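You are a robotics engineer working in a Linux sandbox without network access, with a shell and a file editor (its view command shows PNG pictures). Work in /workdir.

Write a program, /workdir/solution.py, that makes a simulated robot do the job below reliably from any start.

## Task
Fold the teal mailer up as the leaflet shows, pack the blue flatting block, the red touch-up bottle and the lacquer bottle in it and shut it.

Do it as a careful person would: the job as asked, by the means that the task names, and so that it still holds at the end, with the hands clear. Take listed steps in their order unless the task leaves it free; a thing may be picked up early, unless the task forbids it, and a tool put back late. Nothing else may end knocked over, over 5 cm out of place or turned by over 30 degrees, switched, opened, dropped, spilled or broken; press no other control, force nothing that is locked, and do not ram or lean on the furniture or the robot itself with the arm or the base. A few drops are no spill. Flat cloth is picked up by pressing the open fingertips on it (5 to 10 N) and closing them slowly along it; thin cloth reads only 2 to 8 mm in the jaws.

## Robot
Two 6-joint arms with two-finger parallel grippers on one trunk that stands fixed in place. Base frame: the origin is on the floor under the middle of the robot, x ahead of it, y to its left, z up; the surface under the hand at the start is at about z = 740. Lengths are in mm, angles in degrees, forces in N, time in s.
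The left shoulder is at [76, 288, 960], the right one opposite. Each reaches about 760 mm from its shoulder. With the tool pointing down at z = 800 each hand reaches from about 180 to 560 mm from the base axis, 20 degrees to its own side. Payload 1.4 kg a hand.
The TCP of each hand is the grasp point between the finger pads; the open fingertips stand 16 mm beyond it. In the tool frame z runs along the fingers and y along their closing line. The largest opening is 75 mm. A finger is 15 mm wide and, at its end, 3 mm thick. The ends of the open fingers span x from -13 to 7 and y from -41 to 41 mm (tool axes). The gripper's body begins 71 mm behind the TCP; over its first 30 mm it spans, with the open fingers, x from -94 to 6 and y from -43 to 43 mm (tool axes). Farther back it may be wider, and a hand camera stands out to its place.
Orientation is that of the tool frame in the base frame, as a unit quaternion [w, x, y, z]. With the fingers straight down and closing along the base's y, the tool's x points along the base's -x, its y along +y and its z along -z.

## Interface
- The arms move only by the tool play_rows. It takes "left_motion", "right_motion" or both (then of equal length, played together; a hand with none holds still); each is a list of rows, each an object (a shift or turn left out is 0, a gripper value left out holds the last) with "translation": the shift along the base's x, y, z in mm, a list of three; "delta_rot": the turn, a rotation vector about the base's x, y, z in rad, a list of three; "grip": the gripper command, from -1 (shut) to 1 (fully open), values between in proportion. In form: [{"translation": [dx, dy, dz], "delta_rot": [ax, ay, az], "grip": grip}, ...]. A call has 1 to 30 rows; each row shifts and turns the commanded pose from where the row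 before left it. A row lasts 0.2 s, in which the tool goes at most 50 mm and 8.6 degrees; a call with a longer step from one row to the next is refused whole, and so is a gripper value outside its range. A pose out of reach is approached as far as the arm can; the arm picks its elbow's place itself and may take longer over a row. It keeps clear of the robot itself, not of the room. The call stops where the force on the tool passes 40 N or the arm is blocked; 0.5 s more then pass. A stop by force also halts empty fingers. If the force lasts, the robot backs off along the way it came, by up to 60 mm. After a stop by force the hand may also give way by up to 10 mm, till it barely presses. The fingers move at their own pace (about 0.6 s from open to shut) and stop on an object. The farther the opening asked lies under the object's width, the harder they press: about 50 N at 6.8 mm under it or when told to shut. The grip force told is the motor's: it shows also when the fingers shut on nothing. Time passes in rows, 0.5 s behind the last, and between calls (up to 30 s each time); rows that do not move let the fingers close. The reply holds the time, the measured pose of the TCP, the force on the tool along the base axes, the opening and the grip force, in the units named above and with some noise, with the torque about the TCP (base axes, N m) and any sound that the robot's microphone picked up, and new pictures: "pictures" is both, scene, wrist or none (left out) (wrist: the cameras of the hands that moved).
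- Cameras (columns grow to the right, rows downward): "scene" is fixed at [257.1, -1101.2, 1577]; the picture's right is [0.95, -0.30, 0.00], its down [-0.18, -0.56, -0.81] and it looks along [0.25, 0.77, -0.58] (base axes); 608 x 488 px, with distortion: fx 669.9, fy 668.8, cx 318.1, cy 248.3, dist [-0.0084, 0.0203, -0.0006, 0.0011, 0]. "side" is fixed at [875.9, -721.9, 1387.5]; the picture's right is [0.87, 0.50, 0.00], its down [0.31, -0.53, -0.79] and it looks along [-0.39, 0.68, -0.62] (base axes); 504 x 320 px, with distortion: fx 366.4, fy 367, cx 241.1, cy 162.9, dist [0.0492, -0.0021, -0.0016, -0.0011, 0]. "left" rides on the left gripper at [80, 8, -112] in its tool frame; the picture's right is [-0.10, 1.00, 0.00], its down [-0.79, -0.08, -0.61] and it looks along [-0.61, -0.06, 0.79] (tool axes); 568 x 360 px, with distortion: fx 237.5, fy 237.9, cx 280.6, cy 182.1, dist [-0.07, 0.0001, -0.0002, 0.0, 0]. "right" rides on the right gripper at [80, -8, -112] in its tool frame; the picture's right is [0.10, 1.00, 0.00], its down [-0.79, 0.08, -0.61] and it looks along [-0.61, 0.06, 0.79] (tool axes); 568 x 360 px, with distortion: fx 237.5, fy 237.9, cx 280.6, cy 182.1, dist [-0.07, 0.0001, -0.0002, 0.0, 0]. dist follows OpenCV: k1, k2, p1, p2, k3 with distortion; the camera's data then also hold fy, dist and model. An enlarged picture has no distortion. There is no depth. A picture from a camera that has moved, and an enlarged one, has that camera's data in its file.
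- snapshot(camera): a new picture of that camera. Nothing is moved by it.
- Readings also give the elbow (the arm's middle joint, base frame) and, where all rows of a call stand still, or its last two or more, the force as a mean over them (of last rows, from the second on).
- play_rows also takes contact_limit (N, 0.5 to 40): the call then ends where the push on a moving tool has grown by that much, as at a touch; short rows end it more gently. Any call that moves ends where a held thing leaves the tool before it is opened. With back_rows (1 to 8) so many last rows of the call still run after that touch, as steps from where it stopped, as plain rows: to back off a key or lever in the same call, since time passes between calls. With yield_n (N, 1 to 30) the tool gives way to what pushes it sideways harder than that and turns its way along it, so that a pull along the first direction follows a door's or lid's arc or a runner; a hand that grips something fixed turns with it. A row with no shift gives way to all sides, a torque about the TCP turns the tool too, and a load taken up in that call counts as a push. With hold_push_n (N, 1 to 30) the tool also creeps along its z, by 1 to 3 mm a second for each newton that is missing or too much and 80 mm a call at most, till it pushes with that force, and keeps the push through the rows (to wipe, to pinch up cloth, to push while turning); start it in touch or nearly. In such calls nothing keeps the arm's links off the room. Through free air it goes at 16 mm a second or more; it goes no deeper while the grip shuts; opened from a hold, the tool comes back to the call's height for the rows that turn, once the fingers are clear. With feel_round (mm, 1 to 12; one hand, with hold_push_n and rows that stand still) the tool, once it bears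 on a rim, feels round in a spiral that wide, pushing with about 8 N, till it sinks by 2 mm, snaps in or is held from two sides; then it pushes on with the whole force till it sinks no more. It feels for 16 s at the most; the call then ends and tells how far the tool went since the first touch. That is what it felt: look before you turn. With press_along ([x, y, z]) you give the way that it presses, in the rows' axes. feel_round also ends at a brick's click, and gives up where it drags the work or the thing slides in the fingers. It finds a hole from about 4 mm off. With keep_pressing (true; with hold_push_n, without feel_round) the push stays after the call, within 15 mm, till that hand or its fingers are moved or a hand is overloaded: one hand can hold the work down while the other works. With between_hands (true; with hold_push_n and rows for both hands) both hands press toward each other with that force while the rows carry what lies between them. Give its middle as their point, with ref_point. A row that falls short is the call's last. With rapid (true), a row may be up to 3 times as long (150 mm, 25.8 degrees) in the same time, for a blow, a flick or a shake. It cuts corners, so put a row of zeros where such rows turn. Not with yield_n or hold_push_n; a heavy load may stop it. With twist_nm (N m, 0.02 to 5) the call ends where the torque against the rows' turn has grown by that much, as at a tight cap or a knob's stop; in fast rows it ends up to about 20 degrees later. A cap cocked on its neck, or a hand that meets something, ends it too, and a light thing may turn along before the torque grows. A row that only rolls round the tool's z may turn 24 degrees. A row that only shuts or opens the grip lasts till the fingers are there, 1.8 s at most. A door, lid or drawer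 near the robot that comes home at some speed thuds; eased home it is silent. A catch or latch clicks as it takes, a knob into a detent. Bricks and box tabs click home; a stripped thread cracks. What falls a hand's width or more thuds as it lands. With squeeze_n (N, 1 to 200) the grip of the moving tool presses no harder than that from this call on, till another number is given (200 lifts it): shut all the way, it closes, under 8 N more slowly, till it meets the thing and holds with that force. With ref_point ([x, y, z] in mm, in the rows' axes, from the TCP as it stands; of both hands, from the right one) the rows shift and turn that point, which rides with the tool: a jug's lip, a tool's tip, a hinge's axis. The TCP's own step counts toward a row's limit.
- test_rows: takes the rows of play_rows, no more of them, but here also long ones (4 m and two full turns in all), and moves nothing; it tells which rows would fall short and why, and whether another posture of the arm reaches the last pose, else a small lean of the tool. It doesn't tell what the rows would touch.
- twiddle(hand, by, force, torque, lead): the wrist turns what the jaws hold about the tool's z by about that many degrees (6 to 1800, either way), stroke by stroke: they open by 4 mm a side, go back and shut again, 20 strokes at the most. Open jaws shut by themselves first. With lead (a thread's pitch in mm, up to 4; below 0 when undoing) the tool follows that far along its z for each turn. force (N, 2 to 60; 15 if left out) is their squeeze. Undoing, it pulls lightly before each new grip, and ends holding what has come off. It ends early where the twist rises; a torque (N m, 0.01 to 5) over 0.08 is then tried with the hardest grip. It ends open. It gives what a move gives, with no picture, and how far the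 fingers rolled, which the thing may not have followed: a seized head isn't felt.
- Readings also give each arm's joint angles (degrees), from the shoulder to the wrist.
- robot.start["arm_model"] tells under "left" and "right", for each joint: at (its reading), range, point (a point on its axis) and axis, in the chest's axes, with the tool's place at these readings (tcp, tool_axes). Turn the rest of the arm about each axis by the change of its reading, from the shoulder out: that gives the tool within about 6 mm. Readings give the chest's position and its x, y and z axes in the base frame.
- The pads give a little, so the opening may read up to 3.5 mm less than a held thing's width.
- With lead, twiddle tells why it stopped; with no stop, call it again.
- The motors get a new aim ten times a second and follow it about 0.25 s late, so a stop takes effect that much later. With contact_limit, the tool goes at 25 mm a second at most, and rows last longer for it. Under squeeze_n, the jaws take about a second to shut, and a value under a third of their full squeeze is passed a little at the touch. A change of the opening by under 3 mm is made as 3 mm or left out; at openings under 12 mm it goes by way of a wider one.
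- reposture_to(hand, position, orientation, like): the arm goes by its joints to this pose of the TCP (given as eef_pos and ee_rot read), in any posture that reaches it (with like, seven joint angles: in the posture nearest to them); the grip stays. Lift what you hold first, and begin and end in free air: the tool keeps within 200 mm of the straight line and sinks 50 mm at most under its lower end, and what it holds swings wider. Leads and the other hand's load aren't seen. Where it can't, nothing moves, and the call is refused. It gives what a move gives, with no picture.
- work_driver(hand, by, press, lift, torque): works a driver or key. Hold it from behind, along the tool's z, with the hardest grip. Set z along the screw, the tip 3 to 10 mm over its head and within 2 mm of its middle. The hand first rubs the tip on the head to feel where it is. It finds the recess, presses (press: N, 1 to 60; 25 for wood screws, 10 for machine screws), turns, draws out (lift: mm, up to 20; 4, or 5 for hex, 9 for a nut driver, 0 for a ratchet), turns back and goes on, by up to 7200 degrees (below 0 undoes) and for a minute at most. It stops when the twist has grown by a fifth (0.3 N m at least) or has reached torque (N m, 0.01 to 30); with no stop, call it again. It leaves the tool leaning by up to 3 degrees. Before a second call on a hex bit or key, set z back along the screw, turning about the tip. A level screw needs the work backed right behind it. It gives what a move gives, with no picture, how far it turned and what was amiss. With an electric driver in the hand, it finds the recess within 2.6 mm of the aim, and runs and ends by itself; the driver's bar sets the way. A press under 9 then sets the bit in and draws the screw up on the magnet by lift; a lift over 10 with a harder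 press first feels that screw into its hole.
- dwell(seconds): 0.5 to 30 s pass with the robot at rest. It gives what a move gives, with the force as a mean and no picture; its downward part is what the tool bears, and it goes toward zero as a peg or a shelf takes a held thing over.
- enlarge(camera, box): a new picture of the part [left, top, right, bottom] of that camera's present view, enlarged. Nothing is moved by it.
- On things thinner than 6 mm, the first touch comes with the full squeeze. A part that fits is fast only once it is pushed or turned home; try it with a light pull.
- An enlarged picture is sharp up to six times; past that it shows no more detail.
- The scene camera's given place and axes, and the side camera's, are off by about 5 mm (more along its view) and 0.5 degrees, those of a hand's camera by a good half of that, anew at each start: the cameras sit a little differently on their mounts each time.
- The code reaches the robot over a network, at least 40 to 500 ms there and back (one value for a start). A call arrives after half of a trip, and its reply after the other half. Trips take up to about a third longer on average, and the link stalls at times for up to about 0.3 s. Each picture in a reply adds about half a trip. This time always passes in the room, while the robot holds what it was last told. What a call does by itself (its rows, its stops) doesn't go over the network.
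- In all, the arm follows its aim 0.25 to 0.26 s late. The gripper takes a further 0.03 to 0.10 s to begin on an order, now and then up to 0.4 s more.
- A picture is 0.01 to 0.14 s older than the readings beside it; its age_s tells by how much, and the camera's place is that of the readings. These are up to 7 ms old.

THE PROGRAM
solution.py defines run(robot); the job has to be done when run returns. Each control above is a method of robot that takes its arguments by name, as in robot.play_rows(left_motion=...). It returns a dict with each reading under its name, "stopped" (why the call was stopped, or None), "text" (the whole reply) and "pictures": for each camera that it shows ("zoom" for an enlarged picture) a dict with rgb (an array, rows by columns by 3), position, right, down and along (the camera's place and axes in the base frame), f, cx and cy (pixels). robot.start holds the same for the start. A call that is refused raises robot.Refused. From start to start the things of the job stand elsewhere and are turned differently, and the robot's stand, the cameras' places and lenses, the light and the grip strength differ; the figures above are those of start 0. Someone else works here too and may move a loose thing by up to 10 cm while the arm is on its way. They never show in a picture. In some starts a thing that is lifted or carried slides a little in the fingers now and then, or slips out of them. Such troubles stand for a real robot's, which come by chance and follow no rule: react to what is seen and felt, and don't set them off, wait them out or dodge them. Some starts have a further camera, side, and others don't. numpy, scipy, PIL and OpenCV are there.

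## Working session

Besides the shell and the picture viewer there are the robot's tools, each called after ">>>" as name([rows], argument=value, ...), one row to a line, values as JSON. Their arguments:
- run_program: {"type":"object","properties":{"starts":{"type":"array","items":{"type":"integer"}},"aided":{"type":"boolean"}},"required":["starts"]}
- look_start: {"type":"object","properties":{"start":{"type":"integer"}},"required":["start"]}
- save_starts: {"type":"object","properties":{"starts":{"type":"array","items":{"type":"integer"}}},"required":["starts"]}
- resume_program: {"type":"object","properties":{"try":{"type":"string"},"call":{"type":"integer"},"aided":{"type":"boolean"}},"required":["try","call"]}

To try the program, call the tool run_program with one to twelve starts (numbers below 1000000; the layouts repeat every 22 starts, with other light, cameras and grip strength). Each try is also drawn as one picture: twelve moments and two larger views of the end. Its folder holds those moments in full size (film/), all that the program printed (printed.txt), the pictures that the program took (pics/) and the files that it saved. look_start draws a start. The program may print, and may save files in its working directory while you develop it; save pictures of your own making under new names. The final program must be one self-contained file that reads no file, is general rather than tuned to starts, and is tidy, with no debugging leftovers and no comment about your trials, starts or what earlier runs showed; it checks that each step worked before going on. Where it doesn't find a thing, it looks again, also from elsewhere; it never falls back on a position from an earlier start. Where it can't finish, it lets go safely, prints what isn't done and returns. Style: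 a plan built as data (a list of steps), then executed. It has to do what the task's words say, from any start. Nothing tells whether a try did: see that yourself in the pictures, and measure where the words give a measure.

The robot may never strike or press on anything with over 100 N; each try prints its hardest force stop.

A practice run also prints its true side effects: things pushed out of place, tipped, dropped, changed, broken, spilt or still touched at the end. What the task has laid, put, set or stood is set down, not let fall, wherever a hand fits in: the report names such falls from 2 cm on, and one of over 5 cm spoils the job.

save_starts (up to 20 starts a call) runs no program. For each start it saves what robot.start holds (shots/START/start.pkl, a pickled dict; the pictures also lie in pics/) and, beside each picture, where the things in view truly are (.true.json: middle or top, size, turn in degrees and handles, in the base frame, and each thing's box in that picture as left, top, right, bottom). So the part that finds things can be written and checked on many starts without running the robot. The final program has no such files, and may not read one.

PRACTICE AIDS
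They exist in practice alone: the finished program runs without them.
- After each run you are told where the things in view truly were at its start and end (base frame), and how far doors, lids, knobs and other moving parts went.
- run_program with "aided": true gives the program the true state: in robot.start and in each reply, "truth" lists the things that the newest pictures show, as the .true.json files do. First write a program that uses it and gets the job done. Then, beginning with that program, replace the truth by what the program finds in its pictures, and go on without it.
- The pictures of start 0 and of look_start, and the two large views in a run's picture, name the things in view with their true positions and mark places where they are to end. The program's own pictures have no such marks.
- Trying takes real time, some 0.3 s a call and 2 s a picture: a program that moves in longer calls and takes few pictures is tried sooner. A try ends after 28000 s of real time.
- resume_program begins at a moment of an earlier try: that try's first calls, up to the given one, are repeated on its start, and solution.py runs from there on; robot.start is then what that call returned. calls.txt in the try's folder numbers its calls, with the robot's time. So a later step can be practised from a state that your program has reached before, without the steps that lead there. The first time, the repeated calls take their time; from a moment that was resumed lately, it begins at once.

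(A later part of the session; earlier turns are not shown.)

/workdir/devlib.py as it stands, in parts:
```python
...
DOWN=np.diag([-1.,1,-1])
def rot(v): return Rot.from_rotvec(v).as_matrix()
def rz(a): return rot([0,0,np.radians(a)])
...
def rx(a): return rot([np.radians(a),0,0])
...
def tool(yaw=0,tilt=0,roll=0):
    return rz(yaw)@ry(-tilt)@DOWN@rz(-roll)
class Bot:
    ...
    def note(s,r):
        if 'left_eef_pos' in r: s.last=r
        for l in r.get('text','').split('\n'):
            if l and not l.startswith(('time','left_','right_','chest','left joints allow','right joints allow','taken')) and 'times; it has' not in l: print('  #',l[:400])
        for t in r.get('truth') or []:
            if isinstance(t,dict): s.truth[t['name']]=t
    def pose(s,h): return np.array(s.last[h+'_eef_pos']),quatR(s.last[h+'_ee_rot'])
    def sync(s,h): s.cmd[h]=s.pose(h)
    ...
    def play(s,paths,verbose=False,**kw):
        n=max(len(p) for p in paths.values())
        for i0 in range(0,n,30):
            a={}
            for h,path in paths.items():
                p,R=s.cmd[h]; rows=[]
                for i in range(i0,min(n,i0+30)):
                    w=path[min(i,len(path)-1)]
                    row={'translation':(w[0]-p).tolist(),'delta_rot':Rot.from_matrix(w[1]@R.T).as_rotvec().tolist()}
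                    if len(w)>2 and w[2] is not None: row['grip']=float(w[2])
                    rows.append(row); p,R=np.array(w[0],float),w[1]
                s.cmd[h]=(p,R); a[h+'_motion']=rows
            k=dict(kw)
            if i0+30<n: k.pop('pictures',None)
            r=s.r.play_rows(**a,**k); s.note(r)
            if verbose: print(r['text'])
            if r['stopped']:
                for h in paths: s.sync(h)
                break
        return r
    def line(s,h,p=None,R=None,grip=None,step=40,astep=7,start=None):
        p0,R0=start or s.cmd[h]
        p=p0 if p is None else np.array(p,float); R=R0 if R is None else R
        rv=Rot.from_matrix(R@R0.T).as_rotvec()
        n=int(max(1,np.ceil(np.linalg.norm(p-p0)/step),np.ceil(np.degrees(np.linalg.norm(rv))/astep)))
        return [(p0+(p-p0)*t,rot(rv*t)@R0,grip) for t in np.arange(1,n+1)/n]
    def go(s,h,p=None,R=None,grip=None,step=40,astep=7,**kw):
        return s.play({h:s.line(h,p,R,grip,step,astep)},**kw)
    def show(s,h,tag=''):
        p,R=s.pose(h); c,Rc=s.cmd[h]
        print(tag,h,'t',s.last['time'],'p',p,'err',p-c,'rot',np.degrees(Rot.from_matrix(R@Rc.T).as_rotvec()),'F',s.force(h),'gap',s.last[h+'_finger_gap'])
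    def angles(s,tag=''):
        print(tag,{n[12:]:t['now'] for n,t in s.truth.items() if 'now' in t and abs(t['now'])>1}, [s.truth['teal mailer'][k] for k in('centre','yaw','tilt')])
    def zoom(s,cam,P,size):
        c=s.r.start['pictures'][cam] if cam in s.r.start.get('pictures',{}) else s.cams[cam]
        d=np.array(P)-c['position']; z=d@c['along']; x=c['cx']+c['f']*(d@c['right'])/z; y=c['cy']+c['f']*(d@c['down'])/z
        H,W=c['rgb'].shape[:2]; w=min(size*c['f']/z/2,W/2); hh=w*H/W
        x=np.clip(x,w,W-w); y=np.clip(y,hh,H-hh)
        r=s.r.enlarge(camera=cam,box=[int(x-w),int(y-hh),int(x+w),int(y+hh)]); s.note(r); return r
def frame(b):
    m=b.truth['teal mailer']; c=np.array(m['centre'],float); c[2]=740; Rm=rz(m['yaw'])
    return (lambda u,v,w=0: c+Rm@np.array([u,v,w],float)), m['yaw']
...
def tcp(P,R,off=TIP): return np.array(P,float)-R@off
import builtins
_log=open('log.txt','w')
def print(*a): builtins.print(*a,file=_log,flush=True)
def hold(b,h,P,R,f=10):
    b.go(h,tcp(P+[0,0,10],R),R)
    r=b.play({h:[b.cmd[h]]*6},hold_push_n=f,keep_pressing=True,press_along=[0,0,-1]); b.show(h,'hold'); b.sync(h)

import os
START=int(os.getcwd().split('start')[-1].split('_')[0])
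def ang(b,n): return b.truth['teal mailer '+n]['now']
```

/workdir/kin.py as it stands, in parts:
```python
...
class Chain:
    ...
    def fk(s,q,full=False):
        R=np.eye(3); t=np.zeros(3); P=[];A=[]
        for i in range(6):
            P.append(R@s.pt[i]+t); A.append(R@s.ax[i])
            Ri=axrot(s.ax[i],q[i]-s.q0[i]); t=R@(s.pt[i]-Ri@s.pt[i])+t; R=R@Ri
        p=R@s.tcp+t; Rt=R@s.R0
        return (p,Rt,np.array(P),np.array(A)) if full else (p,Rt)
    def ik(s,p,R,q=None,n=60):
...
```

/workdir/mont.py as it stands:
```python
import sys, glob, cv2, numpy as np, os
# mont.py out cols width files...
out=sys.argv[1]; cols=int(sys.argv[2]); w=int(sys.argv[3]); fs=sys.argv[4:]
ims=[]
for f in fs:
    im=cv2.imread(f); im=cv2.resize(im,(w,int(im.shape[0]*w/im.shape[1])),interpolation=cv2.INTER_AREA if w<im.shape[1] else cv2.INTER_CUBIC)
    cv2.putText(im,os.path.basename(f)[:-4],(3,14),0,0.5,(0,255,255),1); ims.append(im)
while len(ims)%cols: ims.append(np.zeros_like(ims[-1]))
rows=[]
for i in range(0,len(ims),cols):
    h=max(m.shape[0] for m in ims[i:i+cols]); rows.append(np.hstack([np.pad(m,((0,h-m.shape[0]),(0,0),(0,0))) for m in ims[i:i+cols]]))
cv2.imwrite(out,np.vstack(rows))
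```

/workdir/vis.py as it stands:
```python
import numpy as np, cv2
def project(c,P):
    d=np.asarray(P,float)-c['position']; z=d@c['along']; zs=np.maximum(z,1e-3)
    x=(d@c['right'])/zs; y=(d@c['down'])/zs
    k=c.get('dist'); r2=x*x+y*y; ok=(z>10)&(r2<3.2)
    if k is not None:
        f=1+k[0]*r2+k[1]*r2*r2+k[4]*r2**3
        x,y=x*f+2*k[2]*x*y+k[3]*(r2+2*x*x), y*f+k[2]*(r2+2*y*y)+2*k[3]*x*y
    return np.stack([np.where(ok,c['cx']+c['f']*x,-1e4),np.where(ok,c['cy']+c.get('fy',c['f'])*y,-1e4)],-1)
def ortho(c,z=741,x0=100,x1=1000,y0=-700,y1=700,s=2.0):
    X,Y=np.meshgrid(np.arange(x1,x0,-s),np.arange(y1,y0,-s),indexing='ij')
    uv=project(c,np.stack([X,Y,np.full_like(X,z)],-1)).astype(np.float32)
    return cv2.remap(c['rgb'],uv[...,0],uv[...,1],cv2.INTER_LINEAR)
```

View /workdir/tmp/m.png

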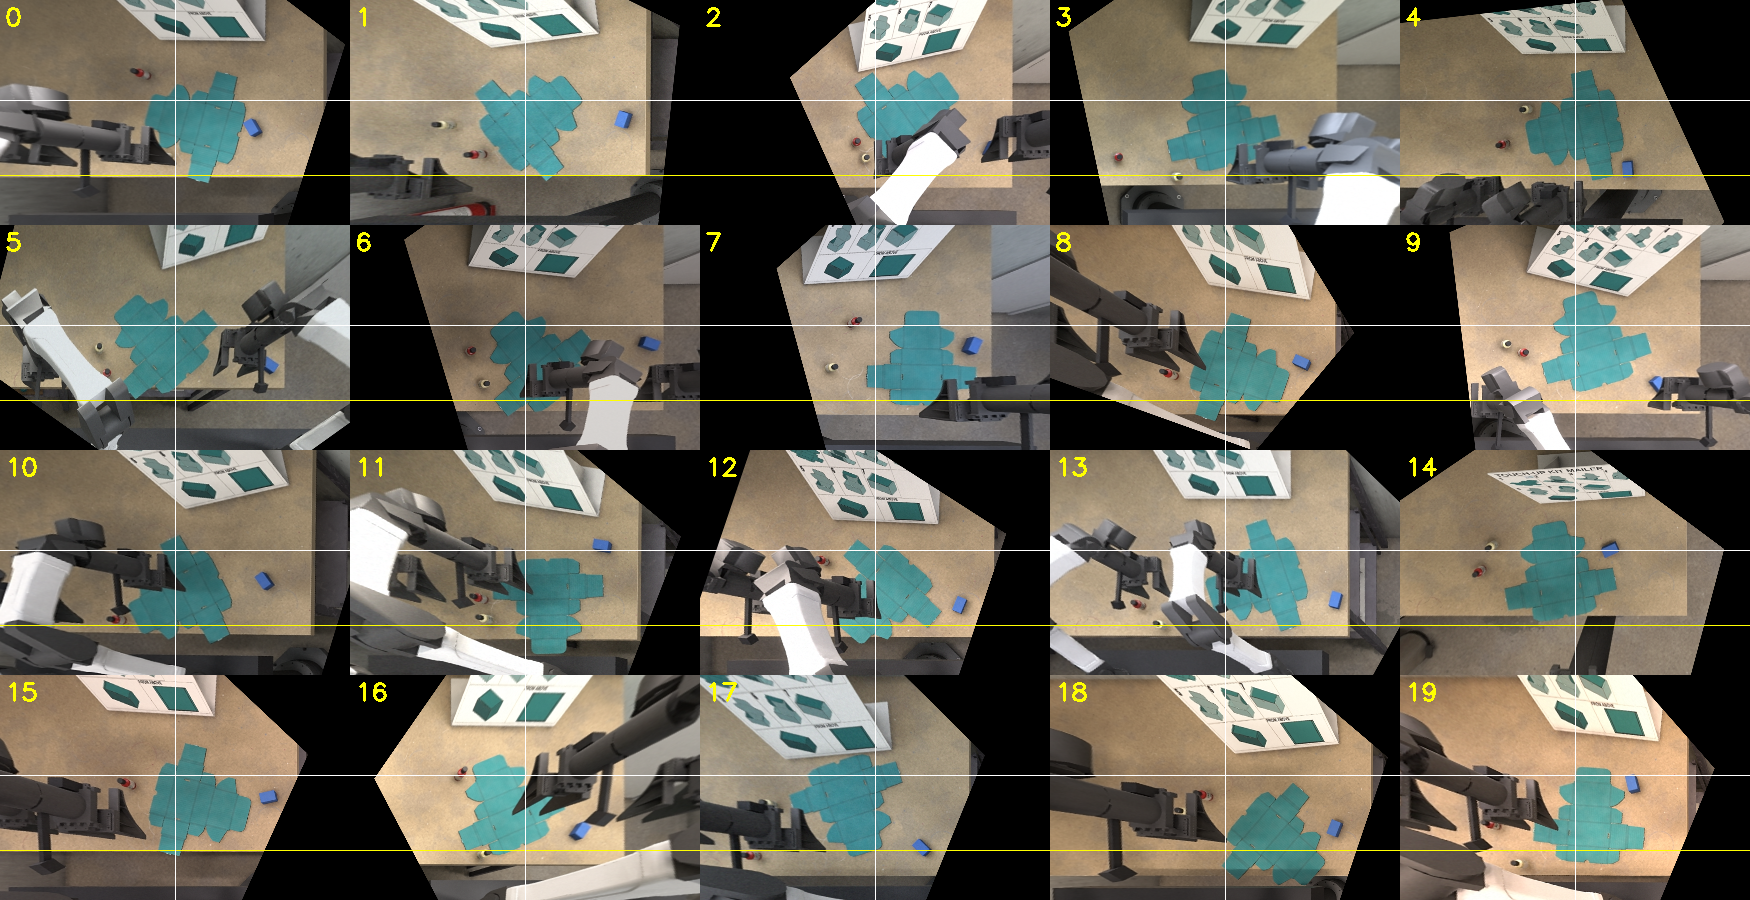

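```bash
cd /workdir
python3 - <<'EOF'
s=open('devlib.py').read()
s=s.replace("""            if r['stopped']:
""","""            if r['stopped'] or 'out of reach' in r['text']:
""")
open('devlib.py','w').write(s)
import pickle, numpy as np
from kin import *
exec(open('devlib.py').read().split('import builtins')[0])
st=pickle.load(open('shots/14/start.pkl','rb'))
c=Chain(st['arm_model']['right'])
for roll in (90,-90):
  for y in (-60,-120):
    for P in ([300,y,735],[360,y,800],[400,y,770]):
        R=tool(0,45,roll); q,e=c.ik(tcp(P,R),R); print(roll,P,np.degrees(q),round(e,1))
EOF
cat > e.py <<'EOF'
def run(robot):
    b=Bot(robot); M,yaw=frame(b)
    RL=tool(yaw+90-45,0,0)
    b.play({'left':b.line('left',tcp(M(0,20,40),RL),RL,1),'right':b.line('right',[280,-300,880],tool(0,45,90),0)})
    b.go('left',tcp(M(0,20,6),RL))
    b.play({'left':[b.cmd['left']]*3},hold_push_n=8); b.sync('left'); b.show('left')
    R2=rz(-90-yaw)@RL; p=b.cmd['left'][0]
    b.go('left',[337-45+114+20,-120,p[2]],R2,step=15,hold_push_n=8); b.sync('left'); b.show('left'); b.angles()
    b.go('left',b.cmd['left'][0]+[0,0,40])
    M,yaw=frame(b)
    RL=tool(-75,25,0)
    b.go('left',tcp(M(-70,0,40),RL),RL,0.6)
    hold(b,'left',M(-70,0,0),RL,20)
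    M,yaw=frame(b)
    RR=tool(0,45,90); sg=-np.sign(RR[2,1]); off=np.array([0,sg*(18.7),16])
    def to(v,w,**k): return b.go('right',tcp(M(65,v,w),RR,off),RR,**k)
    def arc(a0,a1,r=50):
        path=[(tcp(M(65,-49-r*np.cos(t)-3*np.sin(t),r*np.sin(t)),RR,off),RR) for t in np.radians(np.linspace(a0,a1,int(abs(a1-a0)/8)+2))]
        b.play({'right':path})
    to(-140,60); to(-135,-12); to(-100,-12,step=10)
    b.note(robot.snapshot(camera='scene'))
    a=-12
    for top in (20,40,60,80,100,120,140):
        arc(a,top); b.show('right',top); print('   held',ang(b,'front wall'))
        a=max(-10,top-70); arc(top,a); b.angles('   free')
    b.note(robot.snapshot(camera='side'))
    for i in range(3):
        b.note(robot.dwell(seconds=3)); b.angles()
EOF
cat devlib.py e.py > solution.py
```

```text
90 [300, -60, 735] [ 68.6  38.4 133.1 -11.5 131.2 -29. ] 0.0
90 [360, -60, 800] [ 58.9  27.7 128.2  -3.2 127.3 -40.4] 0.0
90 [400, -60, 770] [ 53.4  36.4 123.8 -11.  124.6 -46.4] 0.0
90 [300, -120, 735] [ 63.6  34.2 147.7 -25.9 129.3 -35.1] 0.0
90 [360, -120, 800] [ 52.6  20.4 141.9 -13.6 124.2 -47.2] 0.0
90 [400, -120, 770] [ 46.7  30.9 136.9 -22.2 121.  -53.1] 0.0
-90 [300, -60, 735] [ 59.9  32.9 154.9 -34.5 127.7 118. ] 80.8
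-90 [360, -60, 800] [ 48.7  17.2 147.9 -18.5 122.1 118. ] 38.8
-90 [400, -60, 770] [ 42.8  28.8 142.3 -27.3 118.7 118. ] 18.8
-90 [300, -120, 735] [ 50.5  35.1 167.  -54.5 123.1 118. ] 45.0
-90 [360, -120, 800] [ 38.5  11.5 158.8 -28.4 116.1 118. ] 4.7
-90 [400, -120, 770] [ 32.8  25.6 152.2 -37.8 112.5 114.5] 0.0
```

>>> run_program(starts=[14], aided=true)

```text
start 14: the program ran to its end; ended at 67 s after 30 calls; force stops 0; side effects: kit box is still touched; picture: runs/012_start14/film.png
truly, at the start (base frame, mm): teal mailer middle [458.0, 70.0, 741.0], turned -79.0 degrees; blue flatting block middle [618.0, -130.0, 750.0], turned 114.0 degrees; teal mailer inside top [462.0, 71.0, 743.0], turned -79.0 degrees; red touch-up bottle middle [536.0, 385.0, 760.0], turned 116.0 degrees; lacquer bottle middle [636.0, 336.0, 760.0], turned 73.0 degrees; teal mailer right front ear middle [399.0, -47.0, 741.0], turned to -0.0 degrees (shut 90.0, open 0.0); teal mailer left front ear middle [360.0, 158.0, 741.0], turned to -0.0 degrees (shut 90.0, open 0.0); teal mailer left inner wall middle [422.0, 256.0, 741.0], turned to -0.0 degrees (shut 90.0, open 0.0); teal mailer front wall middle [378.0, 55.0, 741.0], turned to 0.0 degrees (shut 90.0, open 0.0); teal mailer left wall top middle [429.0, 222.0, 741.0], turned to -0.0 degrees (shut 90.0, open 0.0); teal mailer right outer wall middle [480.0, -46.0, 741.0], turned to -0.0 degrees (shut 90.0, open 0.0); teal mailer right wall top middle [487.0, -81.0, 741.0], turned to -0.0 degrees (shut 90.0, open 0.0); teal mailer right inner wall middle [493.0, -115.0, 741.0], turned to -0.0 degrees (shut 90.0, open 0.0); teal mailer left outer wall middle [435.0, 187.0, 741.0], turned to -0.0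 degrees (shut 90.0, open 0.0); teal mailer right back ear middle [556.0, -17.0, 741.0], turned to 0.0 degrees (shut 90.0, open 0.0); teal mailer left back ear middle [517.0, 187.0, 741.0], turned to 0.0 degrees (shut 90.0, open 0.0)
truly, at the end (base frame, mm): teal mailer middle [451.0, 51.0, 741.0], turned -79.0 degrees; blue flatting block middle [618.0, -130.0, 750.0], turned 114.0 degrees; teal mailer inside top [455.0, 51.0, 743.0], turned -79.0 degrees; red touch-up bottle middle [536.0, 385.0, 760.0], turned 116.0 degrees; lacquer bottle middle [636.0, 336.0, 760.0], turned 73.0 degrees; teal mailer right front ear middle [393.0, -67.0, 742.0], turned to 0.0 degrees (shut 90.0, open 0.0); teal mailer left outer wall middle [429.0, 167.0, 742.0], turned to 0.0 degrees (shut 90.0, open 0.0); teal mailer front wall middle [372.0, 35.0, 742.0], turned to 0.1 degrees (shut 90.0, open 0.0); teal mailer left front ear middle [353.0, 137.0, 742.0], turned to 0.0 degrees (shut 90.0, open 0.0); teal mailer left wall top middle [422.0, 202.0, 742.0], turned to -0.0 degrees (shut 90.0, open 0.0); teal mailer left back ear middle [510.0, 168.0, 742.0], turned to 0.1 degrees (shut 90.0, open 0.0); teal mailer back wall middle [531.0, 66.0, 741.0], turned to 0.0 degrees (shut 90.0, open 0.0); teal mailer right outer wall middle [474.0, -66.0, 742.0], turned to 0.1 degrees (shut 90.0, open 0.0); teal mailer left inner wall middle [415.0, 236.0, 742.0], turned to -0.0 degrees (shut 90.0, open 0.0); teal mailer right wall top middle [481.0, -101.0, 742.0], turned to 0.0 degrees (shut 90.0, open 0.0); teal mailer right inner wall middle [488.0, -135.0, 742.0], turned to 0.0 degrees (shut 90.0, open 0.0)
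truly, parts that move: teal mailer right front ear turns from 90 (shut) to 0 (open) degrees: -0 at the start, -0 to -0 on the way, 0 at the end; teal mailer left front ear turns from 90 (shut) to 0 (open) degrees: -0 at the start, -0 to -0 on the way, 0 at the end; teal mailer left inner wall turns from 90 (shut) to 0 (open) degrees: -0 at the start, -0 to -0 on the way, -0 at the end; teal mailer front wall turns from 90 (shut) to 0 (open) degrees: 0 at the start, 0 to 0.1 on the way, 0.1 at the end; teal mailer left wall top turns from 90 (shut) to 0 (open) degrees: -0 at the start, -0 to -0 on the way, -0 at the end; teal mailer right outer wall turns from 90 (shut) to 0 (open) degrees: -0 at the start, -0 to 0.1 on the way, 0.1 at the end; teal mailer right wall top turns from 90 (shut) to 0 (open) degrees: -0 at the start, -0 to -0 on the way, 0 at the end; teal mailer right inner wall turns from 90 (shut) to 0 (open) degrees: -0 at the start, -0 to -0 on the way, 0 at the end
```

```bash
cd /workdir; for d in $(ls -d runs/* | tail -1); do echo $d; cat $d/log.txt | cut -c1-250 | sed 's/ p .* err / err /; s/ rot .*F / F /;s/gap.*//'; python3 mont.py tmp/m.png 4 400 $d/film/0[3579]*.png; done
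```

```text
runs/012_start14
 left t 5.8 err [0. 0. 0.] F [ 2.6 -1.8  4. ] 
  # left hand out of reach, approached as far as the arm can: row 5 (row 5: the arm can't take that pose from this posture; short by 10.0 mm and 1.0 degrees)
 left t 7.5 err [0. 0. 0.] F [-0.8  2.   4.8] 
 {} [[452.0, 49.0, 741.0], -79.0, 0]
  # left hand out of reach, approached as far as the arm can: row 1 (row 1: the arm can't take that pose from this posture; short by 30.0 mm and 0.0 degrees)
hold left t 13.5 err [-6.  -6.1 -7.2] F [-6.2  3.6 16.4] 
20 right t 20.3 err [-21.9  -5.5 -25.1] F [-4.3  1.1 -4. ] 
   held 0.1
   free {} [[448.0, 52.0, 741.0], -79.0, 0]
40 right t 24.4 err [-28.1  -7.7 -32.5] F [-7.3  0.1 -4. ] 
   held 0.1
   free {} [[449.0, 52.0, 741.0], -79.0, 0]
60 right t 29.3 err [-38.   -9.8 -41.9] F [-7.4  0.2 -5.6] 
   held 0.1
   free {} [[449.0, 52.0, 741.0], -79.0, 0]
80 right t 35.2 err [-51.5 -12.4 -48.1] F [-10.5  -0.6  -5.1] 
   held 0.1
   free {} [[449.0, 52.0, 741.0], -79.0, 0]
100 right t 41.2 err [-66.4 -16.1 -48.9] F [-17.2  -1.4  -0.6] 
   held 0.1
   free {} [[450.0, 51.0, 741.0], -79.0, 0]
120 right t 47.2 err [-80.9 -19.3 -44.3] F [-22.2  -0.8   6.9] 
   held 0.1
   free {} [[450.0, 51.0, 741.0], -79.0, 0]
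140 right t 53.1 err [-93.2 -22.1 -35.4] F [-28.3  -1.3  15.6] 
   held 0.1
   free {} [[451.0, 51.0, 741.0], -79.0, 0]
 {} [[451.0, 51.0, 741.0], -79.0, 0]
 {} [[451.0, 51.0, 741.0], -79.0, 0]
 {} [[451.0, 51.0, 741.0], -79.0, 0]
```

View /workdir/tmp/m.png

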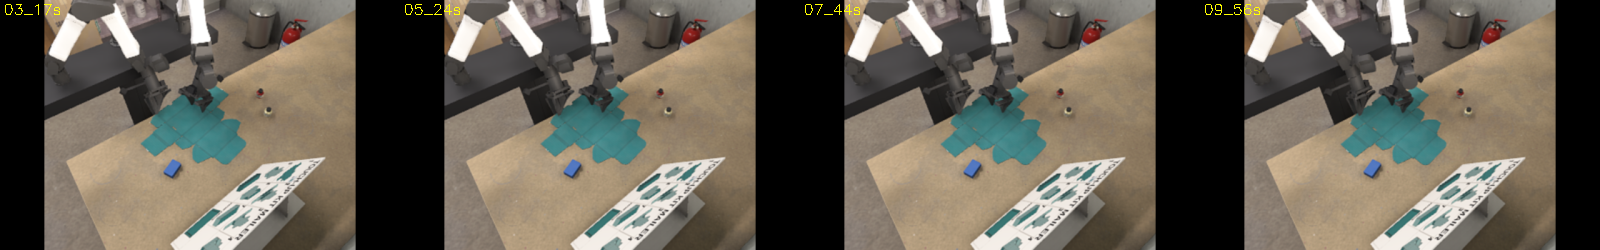

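```bash
cd /workdir; python3 - <<'EOF'
s=open('e.py').read()
s=s.replace("RL=tool(yaw+90-45,0,0)","RL=tool(-30,15,0)").replace("M(0,20,","M(0,0,").replace("[337-45+114+20,-120,p[2]]","p+[337-45+114-458,-50,0]")
s=s.replace("[280,-300,880]","[300,-250,880]")
s=s.replace("[b.cmd['left']]*3},hold_push_n=8","[b.cmd['left']]*3},hold_push_n=8,press_along=[0,0,-1]").replace("step=15,hold_push_n=8","step=10,hold_push_n=8,press_along=[0,0,-1]")
s=s.replace("    RL=tool(-75,25,0)","    if M(0,-114)[0]>310: return\n    RL=tool(-60,20,0)")
s=s.replace("        a=max(-10","        if ang(b,'front wall')<2: return\n        a=max(-10")
open('e.py','w').write(s)
open('dry.py','w').write('''
import pickle, sys, numpy as np, os, json
from kin import *
from scipy.spatial.transform import Rotation as Rot
class Dry:
    def __init__(s,n):
        s.start=pickle.load(open(f'/workdir/shots/{n}/start.pkl','rb'))
        s.start['truth']=[t for c in('scene','left','right','side') for t in json.load(open(f'/workdir/shots/{n}/pics/000_{c}.true.json'))['things']]
        s.c={h:Chain(s.start['arm_model'][h]) for h in('left','right')}; s.q={h:s.c[h].q0 for h in s.c}; s.P={h:s.c[h].fk(s.q[h]) for h in s.c}; s.n=0
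    def rep(s):
        r=dict(s.start); r['text']=''
        for h in s.c:
            r[h+'_eef_pos']=s.P[h][0]; q=Rot.from_matrix(s.P[h][1]).as_quat(); r[h+'_ee_rot']=[q[3],*q[:3]]
        return r
    def play_rows(s,**k):
        s.n+=1
        for h in s.c:
            for i,w in enumerate(k.get(h+'_motion',[])):
                p,R=s.P[h]; s.P[h]=(p+w.get('translation',0),rot(w.get('delta_rot',[0,0,0]))@R)
                s.q[h],e=s.c[h].ik(*s.P[h],s.q[h])
                if e>1: print('call',s.n,h,'row',i,'short',round(e),np.round(s.P[h][0]),np.round(np.degrees(s.q[h])))
        return s.rep()
    def __getattr__(s,n): return lambda **k: s.rep()
os.makedirs(f'/workdir/tmp/dry_start{sys.argv[1]}',exist_ok=True); src=open('/workdir/solution.py').read(); os.chdir(f'/workdir/tmp/dry_start{sys.argv[1]}')
g={}; exec(src,g); g['run'](Dry(int(sys.argv[1])))
''')
EOF
cat devlib.py e.py > solution.py; python3 dry.py 14
```

```text
(no output)
```

>>> run_program(starts=[14], aided=true)

```text
start 14: the program ran to its end; ended at 9 s after 5 calls; force stops 0; side effects: none; picture: runs/013_start14/film.png
truly, at the start (base frame, mm): teal mailer middle [458.0, 70.0, 741.0], turned -79.0 degrees; blue flatting block middle [618.0, -130.0, 750.0], turned 114.0 degrees; teal mailer inside top [462.0, 71.0, 743.0], turned -79.0 degrees; red touch-up bottle middle [536.0, 385.0, 760.0], turned 116.0 degrees; lacquer bottle middle [636.0, 336.0, 760.0], turned 73.0 degrees; teal mailer right front ear middle [399.0, -47.0, 741.0], turned to -0.0 degrees (shut 90.0, open 0.0); teal mailer left front ear middle [360.0, 158.0, 741.0], turned to -0.0 degrees (shut 90.0, open 0.0); teal mailer left inner wall middle [422.0, 256.0, 741.0], turned to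 -0.0 degrees (shut 90.0, open 0.0); teal mailer front wall middle [378.0, 55.0, 741.0], turned to 0.0 degrees (shut 90.0, open 0.0); teal mailer left wall top middle [429.0, 222.0, 741.0], turned to -0.0 degrees (shut 90.0, open 0.0); teal mailer right outer wall middle [480.0, -46.0, 741.0], turned to -0.0 degrees (shut 90.0, open 0.0); teal mailer right wall top middle [487.0, -81.0, 741.0], turned to -0.0 degrees (shut 90.0, open 0.0); teal mailer right inner wall middle [493.0, -115.0, 741.0], turned to -0.0 degrees (shut 90.0, open 0.0); teal mailer left outer wall middle [435.0, 187.0, 741.0], turned to -0.0 degrees (shut 90.0, open 0.0); teal mailer right back ear middle [556.0, -17.0, 741.0], turned to 0.0 degrees (shut 90.0, open 0.0); teal mailer left back ear middle [517.0, 187.0, 741.0], turned to 0.0 degrees (shut 90.0, open 0.0)
truly, at the end (base frame, mm): teal mailer middle [439.0, 43.0, 742.0], turned -79.0 degrees; blue flatting block middle [618.0, -130.0, 750.0], turned 114.0 degrees; teal mailer inside top [443.0, 43.0, 743.0], turned -79.0 degrees; red touch-up bottle middle [536.0, 385.0, 760.0], turned 116.0 degrees; lacquer bottle middle [636.0, 336.0, 760.0], turned 73.0 degrees; teal mailer front wall middle [360.0, 27.0, 742.0], turned to 0.1 degrees (shut 90.0, open 0.0); teal mailer right front ear middle [381.0, -75.0, 742.0], turned to 0.0 degrees (shut 90.0, open 0.0); teal mailer left front ear middle [340.0, 129.0, 742.0], turned to 0.0 degrees (shut 90.0, open 0.0); teal mailer back wall middle [519.0, 59.0, 742.0], turned to -0.0 degrees (shut 90.0, open 0.0); teal mailer right outer wall middle [463.0, -74.0, 742.0], turned to 0.0 degrees (shut 90.0, open 0.0); teal mailer left outer wall middle [416.0, 159.0, 742.0], turned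 to -0.0 degrees (shut 90.0, open 0.0); teal mailer right back ear middle [538.0, -43.0, 742.0], turned to 0.0 degrees (shut 90.0, open 0.0); teal mailer right wall top middle [470.0, -109.0, 742.0], turned to -0.0 degrees (shut 90.0, open 0.0); teal mailer left back ear middle [497.0, 160.0, 742.0], turned to 0.2 degrees (shut 90.0, open 0.0); teal mailer left wall top middle [409.0, 194.0, 742.0], turned to 0.0 degrees (shut 90.0, open 0.0); teal mailer right inner wall middle [477.0, -143.0, 742.0], turned to -0.0 degrees (shut 90.0, open 0.0)
truly, parts that move: teal mailer right front ear turns from 90 (shut) to 0 (open) degrees: -0 at the start, -0 to -0 on the way, 0 at the end; teal mailer left front ear turns from 90 (shut) to 0 (open) degrees: -0 at the start, -0 to -0 on the way, 0 at the end; teal mailer left inner wall turns from 90 (shut) to 0 (open) degrees: -0 at the start, -0 to -0 on the way, -0 at the end; teal mailer front wall turns from 90 (shut) to 0 (open) degrees: 0 at the start, 0 to 0.1 on the way, 0.1 at the end; teal mailer left wall top turns from 90 (shut) to 0 (open) degrees: -0 at the start, -0 to -0 on the way, 0 at the end; teal mailer right outer wall turns from 90 (shut) to 0 (open) degrees: -0 at the start, -0 to -0 on the way, 0 at the end; teal mailer right wall top turns from 90 (shut) to 0 (open) degrees: -0 at the start, -0 to -0 on the way, -0 at the end; teal mailer right inner wall turns from 90 (shut) to 0 (open) degrees: -0 at the start, -0 to -0 on the way, -0 at the end
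```

```bash
cd /workdir; for d in $(ls -d runs/* | tail -1); do echo $d; cat $d/log.txt | cut -c1-250 | sed 's/ p .* err / err /; s/ rot .*F / F /;s/gap.*//'; done
```

```text
runs/013_start14
 left t 6.0 err [0. 0. 0.] F [-0.4  0.4  2.8] 
 left t 8.3 err [0. 0. 0.] F [1.6 1.8 4.6] 
 {} [[440.0, 43.0, 742.0], -79.0, 0]
```

```bash
cd /workdir
python3 - <<'EOF'
s=open('e.py').read()
i=s.index("    b.go('left',tcp(M(0,0,6)"); j=s.index("    b.go('left',b.cmd['left'][0]+[0,0,40])")
s=s[:i]+"""    b.go('left',tcp(M(0,0,10),RL)); b.go('left',tcp(M(0,0,-5),RL),step=4); b.show('left')
    for i in range(4):
        M,yaw=frame(b); d=np.array([337-45+114,20,740])-M(0,0)
        b.go('left',b.cmd['left'][0]+d,rz(-90-yaw)@b.cmd['left'][1],step=10); b.show('left'); b.angles()
    b.go('left',b.pose('left')[0]+[0,0,5],b.pose('left')[1])
"""+s[j:]
open('e.py','w').write(s)
s=open('devlib.py').read()
s=s[:s.index("def hold(")]+"""def hold(b,h,P,R,d=12):
    b.go(h,tcp(P+[0,0,10],R),R); b.go(h,tcp(P+[0,0,-d],R),R,step=5); b.show(h,'hold')
"""+s[s.index("\nimport os"):]
open('devlib.py','w').write(s)
EOF
sed -i "s/hold(b,'left',M(-70,0,0),RL,20)/hold(b,'left',M(-70,0,0),RL,12)/" e.py; cat devlib.py e.py > solution.py
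```

```text
(no output)
```

>>> run_program(starts=[14], aided=true)

```text
start 14: the program ran to its end; ended at 25 s after 17 calls; force stops 0; side effects: kit box is still touched; picture: runs/014_start14/film.png
truly, at the start (base frame, mm): teal mailer middle [458.0, 70.0, 741.0], turned -79.0 degrees; blue flatting block middle [618.0, -130.0, 750.0], turned 114.0 degrees; teal mailer inside top [462.0, 71.0, 743.0], turned -79.0 degrees; red touch-up bottle middle [536.0, 385.0, 760.0], turned 116.0 degrees; lacquer bottle middle [636.0, 336.0, 760.0], turned 73.0 degrees; teal mailer right front ear middle [399.0, -47.0, 741.0], turned to -0.0 degrees (shut 90.0, open 0.0); teal mailer left front ear middle [360.0, 158.0, 741.0], turned to -0.0 degrees (shut 90.0, open 0.0); teal mailer left inner wall middle [422.0, 256.0, 741.0], turned to -0.0 degrees (shut 90.0, open 0.0); teal mailer front wall middle [378.0, 55.0, 741.0], turned to 0.0 degrees (shut 90.0, open 0.0); teal mailer left wall top middle [429.0, 222.0, 741.0], turned to -0.0 degrees (shut 90.0, open 0.0); teal mailer right outer wall middle [480.0, -46.0, 741.0], turned to -0.0 degrees (shut 90.0, open 0.0); teal mailer right wall top middle [487.0, -81.0, 741.0], turned to -0.0 degrees (shut 90.0, open 0.0); teal mailer right inner wall middle [493.0, -115.0, 741.0], turned to -0.0 degrees (shut 90.0, open 0.0); teal mailer left outer wall middle [435.0, 187.0, 741.0], turned to -0.0 degrees (shut 90.0, open 0.0); teal mailer right back ear middle [556.0, -17.0, 741.0], turned to 0.0 degrees (shut 90.0, open 0.0); teal mailer left back ear middle [517.0, 187.0, 741.0], turned to 0.0 degrees (shut 90.0, open 0.0)
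truly, at the end (base frame, mm): teal mailer middle [407.0, 25.0, 744.0], turned -81.0 degrees; blue flatting block middle [618.0, -130.0, 750.0], turned 114.0 degrees; teal mailer inside top [411.0, 26.0, 745.0], turned -81.0 degrees; red touch-up bottle middle [536.0, 385.0, 760.0], turned 116.0 degrees; lacquer bottle middle [636.0, 336.0, 760.0], turned 73.0 degrees; teal mailer right front ear middle [344.0, -89.0, 741.0], turned to 0.7 degrees (shut 90.0, open 0.0); teal mailer left outer wall middle [389.0, 143.0, 742.0], turned to 1.6 degrees (shut 90.0, open 0.0); teal mailer left wall top middle [384.0, 178.0, 742.0], turned to 0.0 degrees (shut 90.0, open 0.0); teal mailer front wall middle [327.0, 13.0, 737.0], turned to -11.0 degrees (shut 90.0, open 0.0); teal mailer left back ear middle [470.0, 140.0, 742.0], turned to 1.4 degrees (shut 90.0, open 0.0); teal mailer left front ear middle [313.0, 116.0, 735.0], turned to 0.0 degrees (shut 90.0, open 0.0); teal mailer right outer wall middle [424.0, -92.0, 747.0], turned to -0.2 degrees (shut 90.0, open 0.0); teal mailer back wall middle [487.0, 37.0, 744.0], turned to -0.0 degrees (shut 90.0, open 0.0); teal mailer left inner wall middle [379.0, 213.0, 742.0], turned to 0.0 degrees (shut 90.0, open 0.0); teal mailer right wall top middle [430.0, -127.0, 747.0], turned to 0.0 degrees (shut 90.0, open 0.0); teal mailer right inner wall middle [435.0, -162.0, 748.0], turned to 0.0 degrees (shut 90.0, open 0.0)
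truly, parts that move: teal mailer right front ear turns from 90 (shut) to 0 (open) degrees: -0 at the start, -0 to 0.7 on the way, 0.7 at the end; teal mailer left front ear turns from 90 (shut) to 0 (open) degrees: -0 at the start, -0 to -0 on the way, 0 at the end; teal mailer left inner wall turns from 90 (shut) to 0 (open) degrees: -0 at the start, -0 to -0 on the way, 0 at the end; teal mailer front wall turns from 90 (shut) to 0 (open) degrees: 0 at the start, -31.6 to 0 on the way, -11 at the end; teal mailer left wall top turns from 90 (shut) to 0 (open) degrees: -0 at the start, -0 to -0 on the way, 0 at the end; teal mailer right outer wall turns from 90 (shut) to 0 (open) degrees: -0 at the start, -0.2 to -0 on the way, -0.2 at the end; teal mailer right wall top turns from 90 (shut) to 0 (open) degrees: -0 at the start, -0 to -0 on the way, 0 at the end; teal mailer right inner wall turns from 90 (shut) to 0 (open) degrees: -0 at the start, -0 to -0 on the way, 0 at the end
```

```bash
cd /workdir; for d in $(ls -d runs/* | tail -1); do echo $d; cat $d/log.txt | cut -c1-250 | sed 's/ p .* err / err /; s/gap.*//'; done
```

```text
runs/014_start14
 left t 6.0 err [ 1.7 -0.4 10.2] rot [-0.2 -0.3  0.2] F [-0.9  0.1  4.6] 
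 left t 8.3 err [16.8 -0.8 11.3] rot [-0.8 -3.1  1. ] F [ 1.4 -0.4  1.3] 
 {} [[439.0, 49.0, 742.0], -79.0, 0]
 left t 10.0 err [15.1 -3.4 11.6] rot [-1.4 -2.7  0.8] F [-0.8  1.   0.7] 
 {} [[418.0, 33.0, 742.0], -80.0, 0]
 left t 11.1 err [15.9 -3.8 12.3] rot [-1.6 -3.2  0.8] F [ 0.8 -0.4  0.6] 
 {} [[410.0, 28.0, 742.0], -81.0, 0]
 left t 12.2 err [11.8 -3.7 10.9] rot [-1.3 -2.4  0.7] F [-0.3  2.2  3.7] 
 {'front wall': -2.3} [[406.0, 26.0, 742.0], -82.0, 1]
hold left t 18.1 err [ 1.2  0.4 16. ] rot [-0.  -0.2  0.1] F [-1.4  2.7  9.6] 
  # right hand out of reach, approached as far as the arm can: row 2 (row 2: the arm would meet the robot's body; short by 29.0 mm and 0.0 degrees)
20 right t 24.8 err [-2.6 -1.2 -6.5] rot [-0.3  1.1  0.4] F [-0.8 -0.2 -1.1] 
   held -11.0
```

```bash
cd /workdir
python3 - <<'EOF'
s=open('devlib.py').read()
s=s.replace("""            r=s.r.play_rows(**a,**k); s.note(r)
""","""            r=s.r.play_rows(**a,**k); s.note(r)
            import pickle; pickle.dump(({h:s.cmd[h] for h in s.cmd},{k:v for k,v in r.items() if k!='pictures'}),_rec); _rec.flush()
""").replace("_log=open('log.txt','w')","_log=open('log.txt','w'); _rec=open('rec.pkl','wb')")
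open('devlib.py','w').write(s)
EOF
cat > e.py <<'EOF'
def G(gap): return gap/37.5-1
def run(robot):
    b=Bot(robot); M,yaw=frame(b)
    R0=rz(yaw)@DOWN; U=20
    def pose(gap,a,v,w):
        R=rz(yaw)@rx(-a)@DOWN; return (tcp(M(U,v,w),R,np.array([0,gap/2+1.5,16])),R)
    b.play({'right':b.line('right',*pose(75,-2,-44,25),1),'left':b.line('left',[350,200,900],tool(-45,20),-1)})
    b.go('right',pictures='wrist'); b.show('right')
    b.go('right',*pose(75,-2,-44,-14),step=5,pictures='wrist'); b.show('right')
    b.go('right',grip=G(60),pictures='wrist'); b.show('right'); b.angles(); print(b.last['right_grip_force'])
    b.go('right',grip=-1,squeeze_n=5); b.show('right'); b.angles(); print(b.last['right_grip_force'])
    gap=b.last['right_finger_gap']; v=-44-(75-gap)/2
    for a in (10,20,30,45,60):
        b.go('right',*pose(gap,a,v,-14-a/4),astep=3); b.show('right',a); b.angles(); print(b.last['right_grip_force'])
        if a==30: b.zoom('scene',M(0,-60,30),300)
    b.go('right',grip=1); b.go('right',b.cmd['right'][0]+[0,30,80]); b.angles('free')
    if ang(b,'front wall')<10: return
    M,yaw=frame(b)
    RR=rz(yaw)@rx(35)@DOWN; RL=tool(-50,30)
    b.go('right',tcp(M(50,-150,110),RR),RR,G(0))
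    b.go('left',tcp(M(-80,30,40),RL),RL); hold(b,'left',M(-80,30,0),RL,20)
    def P(a,r=50): t=np.radians(a); return (tcp(M(60,-49-r*np.cos(t)-4*np.sin(t),r*np.sin(t)),RR),RR)
    def arc(a0,a1): b.play({'right':[P(a) for a in np.linspace(a0,a1,int(abs(a1-a0)/8)+2)]})
    b.go('right',*P(5,85)); b.go('right',*P(8)); a=8
    for top in (60,80,100,120,140):
        arc(a,top); b.show('right',top); print('   held',ang(b,'front wall'))
        a=max(10,top-60); arc(top,a); b.angles('   free')
    b.note(robot.snapshot(camera='side'))
    for i in range(3):
        b.note(robot.dwell(seconds=3)); b.angles()
EOF
cat devlib.py e.py > solution.py; python3 dry.py 0
```

```text
call 8 right row 1 short 4 [ 501. -216.  751.] [ 16.  90.  11.  88. 111.  33.]
call 8 right row 2 short 9 [ 501. -215.  751.] [ 16.  93.   5.  88. 113.  34.]
call 8 right row 3 short 18 [ 501. -213.  752.] [ 17.  93.   5.  88. 115.  36.]
call 9 right row 0 short 29 [ 502. -212.  752.] [ 18.  93.   5.  88. 117.  37.]
call 9 right row 1 short 37 [ 502. -210.  752.] [ 18.  94.   5.  88. 119.  39.]
call 9 right row 2 short 45 [ 503. -209.  753.] [ 19.  94.   5.  88. 120.  40.]
call 9 right row 3 short 53 [ 503. -207.  753.] [ 20.  94.   5.  88. 122.  42.]
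call 9 right row 4 short 60 [ 503. -206.  753.] [ 20.  95.   5.  88. 123.  43.]
call 9 right row 5 short 68 [ 504. -204.  754.] [ 21.  95.   5.  88. 125.  45.]
call 10 right row 0 short 78 [ 504. -202.  753.] [ 22.  96.   5.  88. 127.  47.]
call 10 right row 1 short 87 [ 505. -200.  753.] [ 22.  96.   5.  88. 128.  49.]
call 10 right row 2 short 98 [ 505. -198.  753.] [ 23.  97.   5.  88. 130.  52.]
call 10 right row 3 short 108 [ 506. -196.  753.] [ 23.  97.   5.  88. 131.  54.]
call 10 right row 4 short 119 [ 507. -194.  753.] [ 24.  97.   5.  88. 133.  57.]
call 11 right row 0 short 119 [ 507. -194.  753.] [ 24.  97.   5.  88. 133.  57.]
call 12 right row 0 short 133 [ 507. -184.  779.] [ 25.  94.   5.  88. 132.  57.]
call 12 right row 1 short 147 [ 507. -174.  806.] [ 26.  91.   5.  88. 131.  58.]
call 12 right row 2 short 161 [ 507. -164.  833.] [ 27.  88.   5.  88. 131.  59.]
```

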